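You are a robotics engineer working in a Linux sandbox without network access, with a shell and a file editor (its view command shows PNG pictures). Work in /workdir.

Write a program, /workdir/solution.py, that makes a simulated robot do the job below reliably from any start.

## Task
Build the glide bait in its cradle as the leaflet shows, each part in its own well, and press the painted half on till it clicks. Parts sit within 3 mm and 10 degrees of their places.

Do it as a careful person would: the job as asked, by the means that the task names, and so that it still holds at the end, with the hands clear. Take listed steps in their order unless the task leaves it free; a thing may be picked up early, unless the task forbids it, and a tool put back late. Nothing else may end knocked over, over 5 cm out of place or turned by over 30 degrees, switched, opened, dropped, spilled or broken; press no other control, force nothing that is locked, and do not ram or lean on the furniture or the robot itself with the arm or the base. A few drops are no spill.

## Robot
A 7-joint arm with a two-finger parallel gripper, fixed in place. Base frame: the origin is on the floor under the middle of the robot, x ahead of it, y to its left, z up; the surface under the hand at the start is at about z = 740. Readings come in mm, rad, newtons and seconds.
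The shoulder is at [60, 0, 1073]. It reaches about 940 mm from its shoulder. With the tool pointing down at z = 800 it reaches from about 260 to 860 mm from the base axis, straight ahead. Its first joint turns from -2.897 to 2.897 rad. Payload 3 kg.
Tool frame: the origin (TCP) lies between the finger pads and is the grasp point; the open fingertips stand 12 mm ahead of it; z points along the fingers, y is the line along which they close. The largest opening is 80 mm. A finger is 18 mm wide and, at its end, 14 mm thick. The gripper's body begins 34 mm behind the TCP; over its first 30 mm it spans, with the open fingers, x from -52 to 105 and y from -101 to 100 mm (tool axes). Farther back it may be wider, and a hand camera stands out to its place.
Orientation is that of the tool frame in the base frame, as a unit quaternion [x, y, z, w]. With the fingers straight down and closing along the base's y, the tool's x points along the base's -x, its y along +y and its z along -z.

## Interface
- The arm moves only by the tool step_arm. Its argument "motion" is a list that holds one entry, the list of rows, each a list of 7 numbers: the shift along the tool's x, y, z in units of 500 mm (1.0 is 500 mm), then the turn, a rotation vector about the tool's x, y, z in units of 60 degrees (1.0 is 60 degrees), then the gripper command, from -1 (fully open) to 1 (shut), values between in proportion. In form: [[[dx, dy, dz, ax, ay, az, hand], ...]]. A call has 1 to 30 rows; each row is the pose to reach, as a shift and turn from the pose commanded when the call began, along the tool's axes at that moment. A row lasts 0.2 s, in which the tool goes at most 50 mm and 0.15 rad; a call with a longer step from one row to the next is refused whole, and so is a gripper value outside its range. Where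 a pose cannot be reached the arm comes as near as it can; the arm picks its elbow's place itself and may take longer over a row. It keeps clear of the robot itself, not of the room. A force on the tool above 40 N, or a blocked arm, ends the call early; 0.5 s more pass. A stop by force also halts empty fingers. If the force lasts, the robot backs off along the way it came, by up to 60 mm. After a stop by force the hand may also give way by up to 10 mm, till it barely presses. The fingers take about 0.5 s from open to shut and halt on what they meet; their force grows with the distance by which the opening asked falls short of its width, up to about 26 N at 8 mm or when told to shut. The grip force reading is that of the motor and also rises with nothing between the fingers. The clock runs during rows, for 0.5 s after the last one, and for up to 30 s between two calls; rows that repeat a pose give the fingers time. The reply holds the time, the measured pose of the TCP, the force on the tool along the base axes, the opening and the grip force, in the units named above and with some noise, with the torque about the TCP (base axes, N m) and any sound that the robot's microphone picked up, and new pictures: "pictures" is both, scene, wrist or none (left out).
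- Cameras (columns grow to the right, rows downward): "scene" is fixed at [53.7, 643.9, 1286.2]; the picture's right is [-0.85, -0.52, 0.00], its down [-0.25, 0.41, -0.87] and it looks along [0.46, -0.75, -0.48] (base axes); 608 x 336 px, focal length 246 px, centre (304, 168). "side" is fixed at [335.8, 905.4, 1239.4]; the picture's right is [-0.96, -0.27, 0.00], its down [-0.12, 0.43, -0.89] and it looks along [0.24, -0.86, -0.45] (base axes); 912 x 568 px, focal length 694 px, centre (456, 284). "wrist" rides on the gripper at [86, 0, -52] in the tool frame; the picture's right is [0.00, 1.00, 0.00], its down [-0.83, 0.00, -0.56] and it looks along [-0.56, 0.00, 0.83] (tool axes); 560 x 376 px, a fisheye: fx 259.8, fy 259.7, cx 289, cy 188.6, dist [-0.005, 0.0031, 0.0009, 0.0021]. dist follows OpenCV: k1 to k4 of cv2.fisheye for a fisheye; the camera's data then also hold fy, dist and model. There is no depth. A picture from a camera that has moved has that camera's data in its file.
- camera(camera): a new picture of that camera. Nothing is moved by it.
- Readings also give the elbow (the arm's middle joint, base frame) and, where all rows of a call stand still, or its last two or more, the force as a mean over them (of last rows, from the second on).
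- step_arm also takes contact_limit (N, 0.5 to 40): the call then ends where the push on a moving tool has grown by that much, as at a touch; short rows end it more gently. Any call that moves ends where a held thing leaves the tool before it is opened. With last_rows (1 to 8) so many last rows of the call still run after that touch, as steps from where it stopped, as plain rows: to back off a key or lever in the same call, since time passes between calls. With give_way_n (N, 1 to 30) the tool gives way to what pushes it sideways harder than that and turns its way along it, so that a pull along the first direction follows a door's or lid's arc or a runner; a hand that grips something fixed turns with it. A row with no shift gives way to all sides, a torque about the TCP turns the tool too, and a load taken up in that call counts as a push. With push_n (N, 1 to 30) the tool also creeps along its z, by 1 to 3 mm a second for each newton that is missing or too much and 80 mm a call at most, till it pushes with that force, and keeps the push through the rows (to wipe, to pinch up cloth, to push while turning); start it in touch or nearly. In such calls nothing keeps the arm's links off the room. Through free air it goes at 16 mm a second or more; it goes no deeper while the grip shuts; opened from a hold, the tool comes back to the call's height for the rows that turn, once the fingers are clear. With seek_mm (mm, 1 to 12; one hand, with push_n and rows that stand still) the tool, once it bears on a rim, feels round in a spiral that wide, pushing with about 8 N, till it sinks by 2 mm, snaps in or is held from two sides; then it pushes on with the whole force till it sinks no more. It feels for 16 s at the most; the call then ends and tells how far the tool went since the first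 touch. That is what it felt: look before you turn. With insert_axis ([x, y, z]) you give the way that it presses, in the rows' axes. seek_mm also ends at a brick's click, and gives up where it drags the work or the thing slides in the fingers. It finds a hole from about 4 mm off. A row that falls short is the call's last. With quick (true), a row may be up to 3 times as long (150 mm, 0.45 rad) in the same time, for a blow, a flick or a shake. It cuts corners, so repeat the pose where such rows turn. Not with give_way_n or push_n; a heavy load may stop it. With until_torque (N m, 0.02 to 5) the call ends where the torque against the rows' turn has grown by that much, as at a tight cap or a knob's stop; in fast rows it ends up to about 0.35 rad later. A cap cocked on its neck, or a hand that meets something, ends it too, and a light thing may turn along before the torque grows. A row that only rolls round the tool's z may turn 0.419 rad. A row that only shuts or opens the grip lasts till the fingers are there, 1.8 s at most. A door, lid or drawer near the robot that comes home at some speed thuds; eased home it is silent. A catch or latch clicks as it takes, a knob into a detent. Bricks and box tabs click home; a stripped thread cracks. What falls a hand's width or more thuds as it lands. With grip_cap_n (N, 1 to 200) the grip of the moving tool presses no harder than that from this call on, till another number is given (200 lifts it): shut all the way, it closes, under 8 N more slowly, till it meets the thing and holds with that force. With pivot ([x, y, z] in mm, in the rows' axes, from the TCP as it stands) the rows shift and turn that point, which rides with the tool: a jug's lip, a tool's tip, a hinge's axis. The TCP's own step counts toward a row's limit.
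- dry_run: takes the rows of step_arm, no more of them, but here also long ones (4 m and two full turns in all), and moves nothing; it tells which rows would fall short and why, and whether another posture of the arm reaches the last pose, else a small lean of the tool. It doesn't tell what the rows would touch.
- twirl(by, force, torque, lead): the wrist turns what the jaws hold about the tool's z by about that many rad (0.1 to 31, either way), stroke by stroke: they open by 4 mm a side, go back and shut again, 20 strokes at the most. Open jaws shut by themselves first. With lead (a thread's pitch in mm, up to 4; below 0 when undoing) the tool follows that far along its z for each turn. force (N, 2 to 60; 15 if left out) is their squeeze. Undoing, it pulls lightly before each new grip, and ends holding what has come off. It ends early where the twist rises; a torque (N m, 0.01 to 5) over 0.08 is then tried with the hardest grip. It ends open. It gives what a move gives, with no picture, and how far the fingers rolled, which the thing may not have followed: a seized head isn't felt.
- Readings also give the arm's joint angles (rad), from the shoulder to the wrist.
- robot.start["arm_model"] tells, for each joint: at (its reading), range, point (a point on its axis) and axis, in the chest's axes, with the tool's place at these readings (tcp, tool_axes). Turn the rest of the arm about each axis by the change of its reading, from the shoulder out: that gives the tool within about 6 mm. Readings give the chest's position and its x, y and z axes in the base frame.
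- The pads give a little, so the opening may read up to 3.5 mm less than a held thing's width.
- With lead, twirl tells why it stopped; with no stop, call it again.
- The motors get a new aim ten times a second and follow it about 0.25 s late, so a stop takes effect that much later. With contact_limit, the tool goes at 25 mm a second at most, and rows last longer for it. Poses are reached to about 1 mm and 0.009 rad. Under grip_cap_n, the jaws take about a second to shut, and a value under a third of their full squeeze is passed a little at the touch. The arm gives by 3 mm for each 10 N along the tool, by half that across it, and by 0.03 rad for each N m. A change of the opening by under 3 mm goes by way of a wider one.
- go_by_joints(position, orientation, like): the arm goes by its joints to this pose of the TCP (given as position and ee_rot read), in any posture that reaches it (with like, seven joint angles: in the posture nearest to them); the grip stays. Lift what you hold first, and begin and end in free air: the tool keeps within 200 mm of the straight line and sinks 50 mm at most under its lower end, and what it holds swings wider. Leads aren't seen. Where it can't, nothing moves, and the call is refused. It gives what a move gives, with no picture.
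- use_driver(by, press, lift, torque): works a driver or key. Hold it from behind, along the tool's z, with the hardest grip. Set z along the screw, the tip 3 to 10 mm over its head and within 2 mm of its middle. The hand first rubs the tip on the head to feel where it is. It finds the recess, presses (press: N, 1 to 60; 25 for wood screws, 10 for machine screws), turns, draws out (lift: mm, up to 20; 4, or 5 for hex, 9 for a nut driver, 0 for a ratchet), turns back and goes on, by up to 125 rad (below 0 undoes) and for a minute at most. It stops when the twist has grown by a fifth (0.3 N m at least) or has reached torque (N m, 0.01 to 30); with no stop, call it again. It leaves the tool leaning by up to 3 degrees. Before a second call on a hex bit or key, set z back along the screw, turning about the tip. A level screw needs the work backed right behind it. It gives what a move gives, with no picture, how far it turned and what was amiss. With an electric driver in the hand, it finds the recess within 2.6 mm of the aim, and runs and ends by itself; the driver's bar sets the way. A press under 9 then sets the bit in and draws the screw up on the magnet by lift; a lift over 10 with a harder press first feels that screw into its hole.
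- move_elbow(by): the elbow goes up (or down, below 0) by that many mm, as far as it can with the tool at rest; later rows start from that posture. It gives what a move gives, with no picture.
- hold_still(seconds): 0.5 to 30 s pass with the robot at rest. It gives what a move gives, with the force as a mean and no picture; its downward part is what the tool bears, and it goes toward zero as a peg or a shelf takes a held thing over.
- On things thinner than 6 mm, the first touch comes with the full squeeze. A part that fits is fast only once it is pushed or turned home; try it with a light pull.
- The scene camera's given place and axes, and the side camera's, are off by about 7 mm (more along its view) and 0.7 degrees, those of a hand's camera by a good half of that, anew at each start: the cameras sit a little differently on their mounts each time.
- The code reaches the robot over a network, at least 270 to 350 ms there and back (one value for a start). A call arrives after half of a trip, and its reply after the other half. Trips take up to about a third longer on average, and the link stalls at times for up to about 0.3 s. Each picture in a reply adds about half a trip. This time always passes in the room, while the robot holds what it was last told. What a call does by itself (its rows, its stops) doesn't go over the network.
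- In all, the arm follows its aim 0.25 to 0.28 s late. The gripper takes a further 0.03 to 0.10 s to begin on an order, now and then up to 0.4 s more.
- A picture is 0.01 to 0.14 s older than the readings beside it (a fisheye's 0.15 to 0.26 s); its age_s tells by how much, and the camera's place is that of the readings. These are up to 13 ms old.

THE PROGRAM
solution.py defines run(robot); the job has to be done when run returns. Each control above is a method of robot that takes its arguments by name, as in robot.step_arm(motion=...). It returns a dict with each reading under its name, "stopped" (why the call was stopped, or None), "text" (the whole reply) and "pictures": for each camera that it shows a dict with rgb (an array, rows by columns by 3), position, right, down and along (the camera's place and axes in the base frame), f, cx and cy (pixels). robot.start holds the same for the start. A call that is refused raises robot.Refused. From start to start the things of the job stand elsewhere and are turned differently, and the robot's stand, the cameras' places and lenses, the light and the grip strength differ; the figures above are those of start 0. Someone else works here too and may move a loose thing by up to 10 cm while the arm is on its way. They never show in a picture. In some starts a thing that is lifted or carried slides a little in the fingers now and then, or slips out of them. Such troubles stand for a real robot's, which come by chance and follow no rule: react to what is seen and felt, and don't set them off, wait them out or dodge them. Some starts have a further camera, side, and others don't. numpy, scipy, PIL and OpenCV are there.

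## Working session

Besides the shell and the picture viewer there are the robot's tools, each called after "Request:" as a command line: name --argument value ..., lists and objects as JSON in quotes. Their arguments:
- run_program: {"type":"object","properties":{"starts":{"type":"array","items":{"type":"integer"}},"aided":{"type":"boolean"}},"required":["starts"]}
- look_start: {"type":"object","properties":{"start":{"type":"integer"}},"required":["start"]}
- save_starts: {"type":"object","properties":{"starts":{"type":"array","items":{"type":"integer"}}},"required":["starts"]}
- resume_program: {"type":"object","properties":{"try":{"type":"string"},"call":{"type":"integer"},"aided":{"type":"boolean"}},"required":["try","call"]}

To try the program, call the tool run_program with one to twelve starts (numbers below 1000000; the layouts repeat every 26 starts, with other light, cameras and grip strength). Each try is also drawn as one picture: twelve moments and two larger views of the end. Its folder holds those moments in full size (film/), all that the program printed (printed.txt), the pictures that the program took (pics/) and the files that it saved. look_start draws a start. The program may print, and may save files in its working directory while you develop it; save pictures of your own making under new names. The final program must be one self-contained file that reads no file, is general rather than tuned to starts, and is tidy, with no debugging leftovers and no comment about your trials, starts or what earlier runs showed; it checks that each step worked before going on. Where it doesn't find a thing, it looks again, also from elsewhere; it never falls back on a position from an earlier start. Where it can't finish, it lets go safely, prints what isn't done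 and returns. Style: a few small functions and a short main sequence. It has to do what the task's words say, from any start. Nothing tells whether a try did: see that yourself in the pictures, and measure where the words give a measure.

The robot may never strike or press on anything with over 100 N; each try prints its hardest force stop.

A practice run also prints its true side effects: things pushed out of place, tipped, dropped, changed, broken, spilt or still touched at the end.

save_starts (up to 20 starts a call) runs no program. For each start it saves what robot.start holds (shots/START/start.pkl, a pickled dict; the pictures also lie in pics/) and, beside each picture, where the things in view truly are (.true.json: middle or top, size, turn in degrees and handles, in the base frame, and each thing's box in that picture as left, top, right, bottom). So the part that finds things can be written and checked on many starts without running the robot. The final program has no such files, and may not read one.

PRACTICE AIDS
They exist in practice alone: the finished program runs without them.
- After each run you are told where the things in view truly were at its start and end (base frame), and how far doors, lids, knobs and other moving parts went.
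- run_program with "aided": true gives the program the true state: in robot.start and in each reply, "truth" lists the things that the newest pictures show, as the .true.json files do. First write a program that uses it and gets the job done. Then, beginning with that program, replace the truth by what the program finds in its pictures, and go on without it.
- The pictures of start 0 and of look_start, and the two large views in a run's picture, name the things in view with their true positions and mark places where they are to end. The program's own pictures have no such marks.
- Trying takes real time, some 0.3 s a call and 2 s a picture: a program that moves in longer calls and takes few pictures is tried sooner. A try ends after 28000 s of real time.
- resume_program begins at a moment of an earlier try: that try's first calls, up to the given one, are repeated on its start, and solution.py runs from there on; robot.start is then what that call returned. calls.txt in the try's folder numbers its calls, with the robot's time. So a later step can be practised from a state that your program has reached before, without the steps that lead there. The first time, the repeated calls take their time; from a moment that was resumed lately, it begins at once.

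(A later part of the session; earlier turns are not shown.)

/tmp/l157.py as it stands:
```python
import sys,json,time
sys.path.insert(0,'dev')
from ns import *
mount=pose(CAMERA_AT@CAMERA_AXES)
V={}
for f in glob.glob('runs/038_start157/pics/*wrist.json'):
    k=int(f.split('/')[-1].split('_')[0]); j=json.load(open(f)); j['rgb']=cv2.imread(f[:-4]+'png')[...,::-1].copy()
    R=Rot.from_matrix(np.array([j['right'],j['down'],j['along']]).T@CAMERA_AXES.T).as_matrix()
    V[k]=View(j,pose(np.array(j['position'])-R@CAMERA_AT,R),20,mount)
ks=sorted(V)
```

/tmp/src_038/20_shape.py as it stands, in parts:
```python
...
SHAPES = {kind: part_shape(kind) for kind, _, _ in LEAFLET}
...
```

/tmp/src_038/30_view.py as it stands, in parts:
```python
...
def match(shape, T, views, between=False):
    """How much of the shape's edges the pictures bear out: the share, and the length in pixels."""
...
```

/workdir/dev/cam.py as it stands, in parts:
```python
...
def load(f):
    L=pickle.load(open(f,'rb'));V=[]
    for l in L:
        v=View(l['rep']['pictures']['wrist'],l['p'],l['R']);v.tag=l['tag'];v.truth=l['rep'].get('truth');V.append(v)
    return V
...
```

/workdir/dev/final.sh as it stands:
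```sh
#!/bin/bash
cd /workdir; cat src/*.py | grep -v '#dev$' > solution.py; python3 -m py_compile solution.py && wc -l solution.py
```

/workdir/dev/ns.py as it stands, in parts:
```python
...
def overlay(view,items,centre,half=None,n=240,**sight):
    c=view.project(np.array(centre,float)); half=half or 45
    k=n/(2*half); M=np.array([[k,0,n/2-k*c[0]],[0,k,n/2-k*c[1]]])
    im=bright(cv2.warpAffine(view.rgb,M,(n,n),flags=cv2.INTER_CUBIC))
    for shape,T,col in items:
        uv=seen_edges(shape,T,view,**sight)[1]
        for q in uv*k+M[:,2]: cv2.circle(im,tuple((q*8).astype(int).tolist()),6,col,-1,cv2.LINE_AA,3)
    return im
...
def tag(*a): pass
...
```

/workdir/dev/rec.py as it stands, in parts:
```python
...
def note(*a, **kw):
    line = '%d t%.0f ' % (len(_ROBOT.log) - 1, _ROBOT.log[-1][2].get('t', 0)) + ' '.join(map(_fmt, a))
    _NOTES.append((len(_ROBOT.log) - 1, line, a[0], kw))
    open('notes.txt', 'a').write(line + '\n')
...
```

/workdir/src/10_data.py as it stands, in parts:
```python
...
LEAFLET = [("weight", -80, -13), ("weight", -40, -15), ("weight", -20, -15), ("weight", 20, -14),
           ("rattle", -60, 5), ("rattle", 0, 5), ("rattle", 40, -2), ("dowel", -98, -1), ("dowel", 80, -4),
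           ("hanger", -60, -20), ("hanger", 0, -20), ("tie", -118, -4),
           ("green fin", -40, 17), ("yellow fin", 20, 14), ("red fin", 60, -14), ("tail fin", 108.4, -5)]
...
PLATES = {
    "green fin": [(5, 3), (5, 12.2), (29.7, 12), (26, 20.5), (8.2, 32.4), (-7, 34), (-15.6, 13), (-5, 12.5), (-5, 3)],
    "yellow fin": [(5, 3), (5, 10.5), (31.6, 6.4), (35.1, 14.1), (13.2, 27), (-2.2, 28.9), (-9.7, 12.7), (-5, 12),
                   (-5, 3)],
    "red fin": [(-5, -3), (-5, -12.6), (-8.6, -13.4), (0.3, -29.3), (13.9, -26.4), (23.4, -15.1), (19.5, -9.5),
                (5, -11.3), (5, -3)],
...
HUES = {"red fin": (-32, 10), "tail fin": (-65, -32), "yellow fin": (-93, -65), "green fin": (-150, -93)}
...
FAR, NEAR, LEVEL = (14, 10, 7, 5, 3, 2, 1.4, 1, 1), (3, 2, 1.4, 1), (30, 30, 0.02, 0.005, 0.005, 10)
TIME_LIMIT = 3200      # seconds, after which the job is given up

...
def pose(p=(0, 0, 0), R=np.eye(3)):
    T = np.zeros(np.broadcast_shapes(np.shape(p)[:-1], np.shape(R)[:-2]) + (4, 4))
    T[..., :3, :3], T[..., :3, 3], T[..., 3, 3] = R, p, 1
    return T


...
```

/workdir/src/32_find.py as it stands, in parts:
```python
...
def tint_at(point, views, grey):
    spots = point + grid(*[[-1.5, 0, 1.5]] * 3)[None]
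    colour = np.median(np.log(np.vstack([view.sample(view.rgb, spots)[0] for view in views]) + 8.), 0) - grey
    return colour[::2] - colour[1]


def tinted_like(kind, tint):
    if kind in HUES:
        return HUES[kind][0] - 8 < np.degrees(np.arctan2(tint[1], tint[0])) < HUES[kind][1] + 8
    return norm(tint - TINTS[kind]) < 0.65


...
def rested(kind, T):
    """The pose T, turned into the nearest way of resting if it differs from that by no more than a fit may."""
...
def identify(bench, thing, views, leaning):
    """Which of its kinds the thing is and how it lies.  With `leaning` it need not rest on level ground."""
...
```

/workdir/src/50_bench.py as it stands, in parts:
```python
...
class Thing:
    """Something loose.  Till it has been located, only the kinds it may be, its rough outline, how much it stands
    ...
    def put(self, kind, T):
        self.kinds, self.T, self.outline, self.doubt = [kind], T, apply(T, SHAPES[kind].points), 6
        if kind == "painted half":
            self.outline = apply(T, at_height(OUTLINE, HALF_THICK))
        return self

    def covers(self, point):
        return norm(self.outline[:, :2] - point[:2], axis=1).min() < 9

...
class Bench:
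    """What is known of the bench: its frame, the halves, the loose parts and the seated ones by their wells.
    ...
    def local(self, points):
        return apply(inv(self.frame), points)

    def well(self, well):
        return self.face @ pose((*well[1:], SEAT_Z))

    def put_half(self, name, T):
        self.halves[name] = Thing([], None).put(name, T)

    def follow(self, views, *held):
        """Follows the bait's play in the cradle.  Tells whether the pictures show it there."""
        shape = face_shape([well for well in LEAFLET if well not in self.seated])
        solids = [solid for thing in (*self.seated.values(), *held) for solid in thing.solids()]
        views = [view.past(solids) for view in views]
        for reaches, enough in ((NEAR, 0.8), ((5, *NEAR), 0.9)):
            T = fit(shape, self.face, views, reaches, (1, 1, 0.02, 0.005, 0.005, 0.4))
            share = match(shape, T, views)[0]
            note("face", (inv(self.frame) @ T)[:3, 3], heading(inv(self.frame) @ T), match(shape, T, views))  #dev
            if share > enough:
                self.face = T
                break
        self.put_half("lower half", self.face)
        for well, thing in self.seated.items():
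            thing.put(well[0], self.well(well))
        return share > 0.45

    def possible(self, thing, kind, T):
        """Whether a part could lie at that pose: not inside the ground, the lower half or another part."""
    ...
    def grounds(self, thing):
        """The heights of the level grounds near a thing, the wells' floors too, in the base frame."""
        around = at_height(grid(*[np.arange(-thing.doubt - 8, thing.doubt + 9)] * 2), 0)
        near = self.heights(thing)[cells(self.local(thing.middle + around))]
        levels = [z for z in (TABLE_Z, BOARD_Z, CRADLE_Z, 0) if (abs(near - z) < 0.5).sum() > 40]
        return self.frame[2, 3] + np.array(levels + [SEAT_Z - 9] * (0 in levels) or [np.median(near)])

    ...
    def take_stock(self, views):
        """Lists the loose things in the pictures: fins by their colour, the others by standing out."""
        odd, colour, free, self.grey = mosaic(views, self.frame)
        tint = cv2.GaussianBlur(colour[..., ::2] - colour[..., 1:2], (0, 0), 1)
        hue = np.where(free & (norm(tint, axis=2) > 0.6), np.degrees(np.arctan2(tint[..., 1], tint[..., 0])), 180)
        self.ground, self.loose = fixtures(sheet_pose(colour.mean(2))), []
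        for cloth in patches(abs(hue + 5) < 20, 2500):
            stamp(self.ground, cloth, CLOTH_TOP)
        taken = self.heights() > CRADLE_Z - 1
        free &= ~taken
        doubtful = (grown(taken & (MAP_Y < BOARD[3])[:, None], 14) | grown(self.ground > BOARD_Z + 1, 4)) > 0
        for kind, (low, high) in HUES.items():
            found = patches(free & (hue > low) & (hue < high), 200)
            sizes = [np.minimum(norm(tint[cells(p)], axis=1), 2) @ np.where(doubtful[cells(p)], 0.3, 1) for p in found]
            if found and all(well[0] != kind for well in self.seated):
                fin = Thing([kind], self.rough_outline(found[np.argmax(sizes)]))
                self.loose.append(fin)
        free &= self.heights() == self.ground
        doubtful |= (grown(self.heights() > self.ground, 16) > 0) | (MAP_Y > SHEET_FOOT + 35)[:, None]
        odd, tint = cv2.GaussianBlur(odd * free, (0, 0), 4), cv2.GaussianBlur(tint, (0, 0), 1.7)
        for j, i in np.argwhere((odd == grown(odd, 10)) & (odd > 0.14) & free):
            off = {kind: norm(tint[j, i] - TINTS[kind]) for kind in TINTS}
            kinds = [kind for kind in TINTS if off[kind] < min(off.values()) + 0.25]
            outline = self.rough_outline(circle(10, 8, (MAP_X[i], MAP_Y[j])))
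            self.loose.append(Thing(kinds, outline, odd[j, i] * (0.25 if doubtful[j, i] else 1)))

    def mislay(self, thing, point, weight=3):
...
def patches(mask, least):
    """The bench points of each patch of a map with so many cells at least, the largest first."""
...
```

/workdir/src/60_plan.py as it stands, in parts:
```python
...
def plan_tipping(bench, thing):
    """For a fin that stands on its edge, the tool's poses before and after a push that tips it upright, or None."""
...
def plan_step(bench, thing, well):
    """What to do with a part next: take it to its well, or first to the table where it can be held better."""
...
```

View /tmp/a.png

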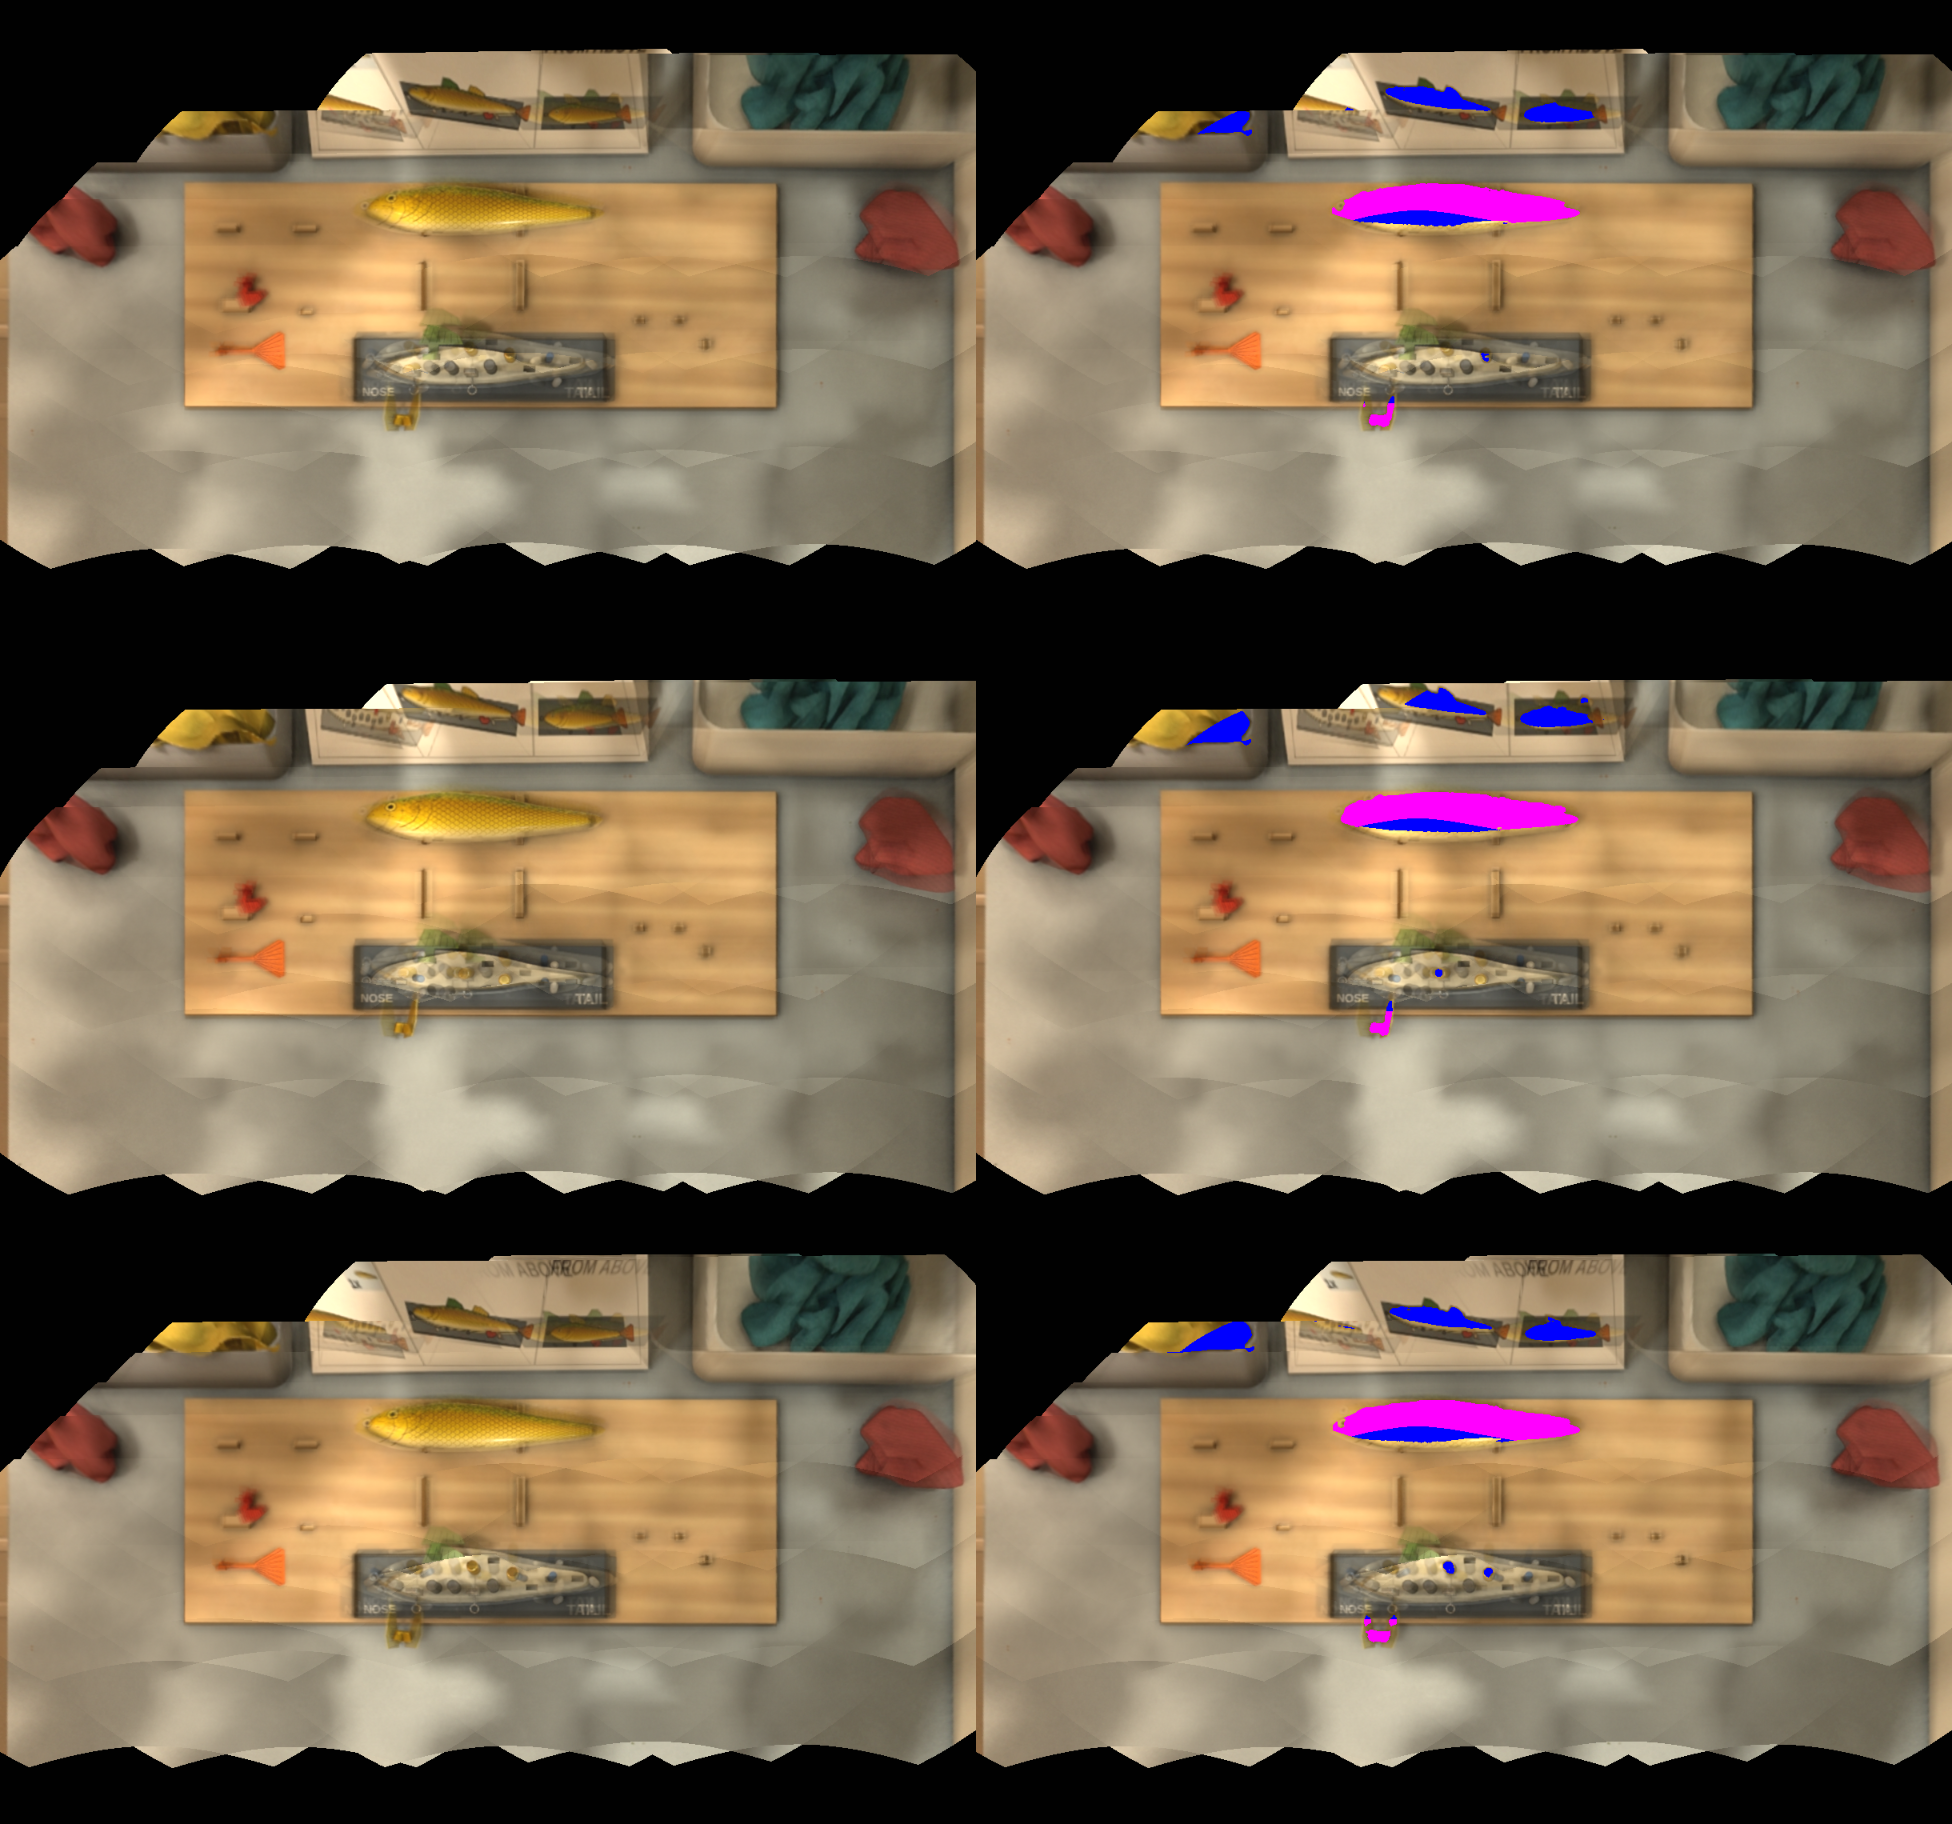

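```bash
cd /workdir; python3 - <<'E'
p='src/50_bench.py'; s=open(p).read()
s=s.replace('''        for kind, (low, high) in HUES.items():
            found = patches(free''','''        wanted = [well[0] for well in LEAFLET if well not in self.seated]
        for kind, (low, high) in HUES.items():
            found = patches(free''')
s=s.replace("if found and all(well[0] != kind for well in self.seated):","if found and kind in wanted:")
s=s.replace('''min(off.values()) + 0.25]
''','''min(off.values()) + 0.25]
            if set(kinds).isdisjoint(wanted) and norm(tint[j, i]) > 0.4:      # a fin on its edge looks as small
                kinds = [kind for kind in wanted if kind in HUES and tinted_like(kind, tint[j, i])] or kinds
''')
open(p,'w').write(s)
E
diff -r src /tmp/src_038
cat > /tmp/u157.py <<'E'
exec(open('/tmp/l157.py').read())
mount[:],F=pickle.load(open('/tmp/m157.pkl','rb'))
b=Bench(F); b.put_half('lower half',F); b.put_half('painted half',F@pose((0,199,-22.4)))
for w in LEAFLET[:13]: b.seated[w]=Thing([],None).put(w[0],b.well(w))
S=[V[k] for k in ks if 371<=k<=391]
b.take_stock(S)
print([(t.kinds,*b.local(t.middle)[:2].round().astype(int).tolist(),round(float(t.weight),2)) for t in b.loose if t.weight>0.17 or t.kinds[0] in PLATES])
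th=min(b.loose,key=lambda t:norm(b.local(t.middle)[:2]-(-96,-62)))
print(th.kinds,b.grounds(th)-F[2,3])
ims=[]
for vs in ((453,466),(453,466,458),(453,466,458,464)):
    views=[V[k] for k in vs]; t=time.time()
    kind,T=identify(b,th,views,len(views)>2)
    tint=tint_at(T[:3,3],views,b.grey)
    print(kind,T[:3,3],T[2,:3],match(SHAPES[kind],T,views),tinted_like(kind,tint),b.possible(th,kind,T),time.time()-t)
    ims.append(np.hstack([overlay(V[k],[(SHAPES[kind],T,(0,0,255))],(500,295,760)) for k in (453,466,458,464)]))
cv2.imwrite('/tmp/a.png',np.vstack(ims)[...,::-1])
th.put(kind,rested(kind,T)); b.loose=[o for o in b.loose if o.T is not None or not th.covers(o.middle)]
p=plan_tipping(b,th); print('tip',p and [b.local(x[:3,3]) for x in p])
t=time.time();p=plan_step(b,th,LEAFLET[13]); print(p and (p.into_well,p.cost,p.width),time.time()-t)
E
timeout 150 python3 /tmp/u157.py
```

```text
diff -r src/50_bench.py /tmp/src_038/50_bench.py
172d171
<         wanted = [well[0] for well in LEAFLET if well not in self.seated]
176c175
<             if found and kind in wanted:
---
>             if found and all(well[0] != kind for well in self.seated):
185,186d183
<             if set(kinds).isdisjoint(wanted) and norm(tint[j, i]) > 0.4:      # a fin on its edge looks as small
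<                 kinds = [kind for kind in wanted if kind in HUES and tinted_like(kind, tint[j, i])] or kinds
[(['red fin'], -286, 95, 1.0), (['tail fin'], -288, 21, 1.0), (['yellow fin'], -94, -59, 1.0), (['yellow fin'], -88, -76, 0.04), (['yellow fin'], -112, -56, 0.08), (['yellow fin', 'tail fin'], 282, 28, 0.08), (['yellow fin'], -58, 48, 0.08), (['yellow fin'], -11, 48, 0.08), (['weight', 'hanger', 'tie'], -600, 50, 0.18), (['yellow fin', 'tail fin'], 200, 58, 0.07), (['yellow fin', 'tail fin'], 249, 58, 0.08), (['yellow fin', 'tail fin'], -220, 69, 0.06), (['tail fin'], -286, 73, 0.07), (['yellow fin', 'tail fin'], 50, 73, 0.05), (['yellow fin', 'tail fin'], -68, 75, 0.04), (['tail fin'], -308, 87, 0.05), (['red fin', 'tail fin'], -268, 91, 0.05), (['red fin', 'tail fin'], -303, 108, 0.04), (['tail fin'], -281, 113, 0.06), (['yellow fin', 'tail fin'], -70, 166, 0.04), (['yellow fin', 'tail fin'], 50, 167, 0.05), (['yellow fin', 'tail fin'], -224, 170, 0.07), (['yellow fin', 'tail fin'], -304, 172, 0.09), (['yellow fin', 'tail fin'], -135, 182, 0.04), (['yellow fin', 'tail fin'], 151, 194, 0.04), (['yellow fin'], -121, 215, 0.06), (['yellow fin', 'tail fin'], 56, 221, 0.06), (['yellow fin'], -92, 224, 0.04), (['yellow fin', 'tail fin'], 8, 228, 0.04), (['weight', 'hanger', 'tie'], -216, 277, 0.19)]
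['yellow fin'] [-39.4 -30.4]
yellow fin [508.64 291.22 750.62] [ 0.22 -0.51 -0.83] (np.float64(0.4531693305085859), np.float64(737.9941398920662)) False False 1.7247586250305176
yellow fin [494.8  296.41 744.16] [0.39 0.92 0.  ] (np.float64(0.7548545750093176), np.float64(997.5348153094608)) True True 38.680553913116455
yellow fin [495.08 296.32 745.05] [ 0.4   0.92 -0.01] (np.float64(0.7899231701030364), np.float64(1339.9918877545474)) True True 54.74782133102417
tip [array([-74.03, -60.07,   0.6 ]), array([-110.94,  -57.42,    0.6 ])]
(False, np.float64(3.5118706642228545), np.int64(18)) 1.3326566219329834
```

View /tmp/a.png

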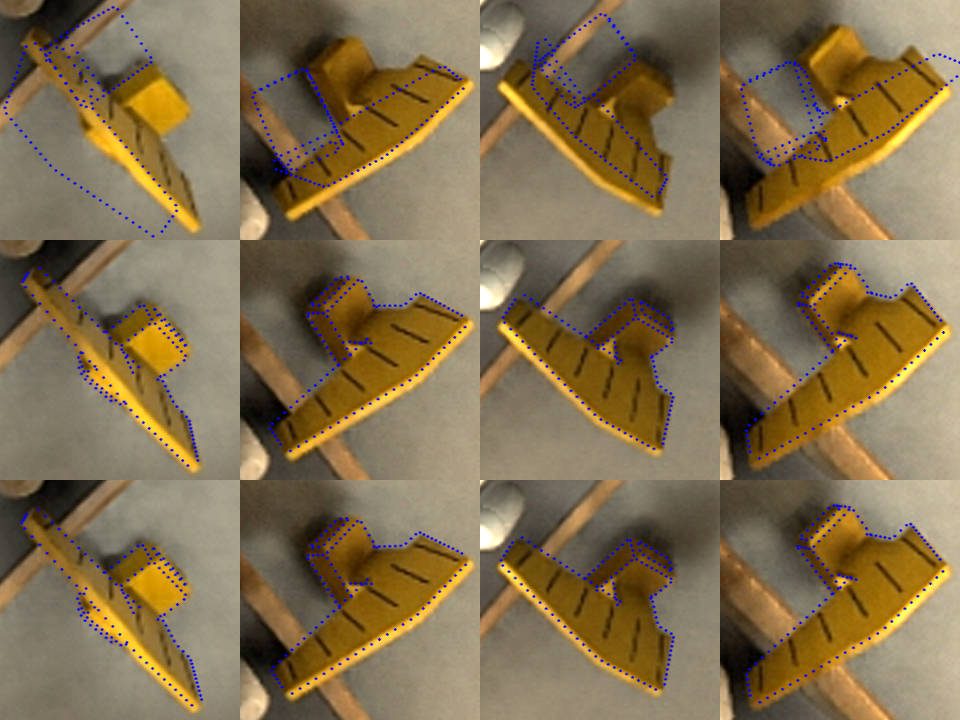

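```bash
cd /workdir; python3 - <<'E'
p='src/50_bench.py'; s=open(p).read()
s=s.replace("and norm(tint[j, i]) > 0.4:      # a fin on its edge looks as small","and min(odd[j, i], norm(tint[j, i])) > 0.5:      # perhaps a fin on edge")
open(p,'w').write(s)
p='src/10_data.py'; s=open(p).read()
s=s.replace("TIME_LIMIT = 3200","TIME_LIMIT = 2400")
open(p,'w').write(s)
E
cat > /tmp/u157.py <<'E'
exec(open('/tmp/l157.py').read())
mount[:],F=pickle.load(open('/tmp/m157.pkl','rb'))
for y,(lo,hi) in ((199,(371,391)),(188,(371,391)),(188,(398,418)),(188,(425,445))):
    b=Bench(F); b.put_half('lower half',F); b.put_half('painted half',F@pose((0,y,-22.4)))
    for w in LEAFLET[:13]: b.seated[w]=Thing([],None).put(w[0],b.well(w))
    b.take_stock([V[k] for k in ks if lo<=k<=hi])
    print(y,[(t.kinds,*b.local(t.middle)[:2].round().astype(int).tolist(),round(float(t.weight),2)) for t in b.loose if t.kinds[0] in PLATES])
E
timeout 100 python3 /tmp/u157.py; bash dev/final.sh; diff solution.py /tmp/final_038.py; awk 'length>120' solution.py; grep -c "#dev\|note(\|tag(" solution.py; python3 -c "import solution"
```

```text
199 [(['red fin'], -286, 95, 1.0), (['tail fin'], -288, 21, 1.0), (['yellow fin'], -94, -59, 1.0)]
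188 [(['red fin'], -286, 95, 1.0), (['tail fin'], -288, 21, 1.0), (['yellow fin'], -1, 209, 1.0), (['yellow fin'], -95, -66, 0.74)]
188 [(['red fin'], -286, 96, 1.0), (['tail fin'], -288, 22, 1.0), (['yellow fin'], 4, 210, 1.0), (['yellow fin'], -95, -66, 0.72)]
188 [(['red fin'], -286, 95, 1.0), (['tail fin'], -287, 21, 1.0), (['yellow fin'], 0, 209, 1.0), (['yellow fin'], -98, -66, 0.75)]
1807 solution.py
85c85
< TIME_LIMIT = 2400      # seconds, after which the job is given up
---
> TIME_LIMIT = 3200      # seconds, after which the job is given up
904d903
<         wanted = [well[0] for well in LEAFLET if well not in self.seated]
908c907
<             if found and kind in wanted:
---
>             if found and all(well[0] != kind for well in self.seated):
917,918d915
<             if set(kinds).isdisjoint(wanted) and min(odd[j, i], norm(tint[j, i])) > 0.5:      # perhaps a fin on edge
<                 kinds = [kind for kind in wanted if kind in HUES and tinted_like(kind, tint[j, i])] or kinds
0
```

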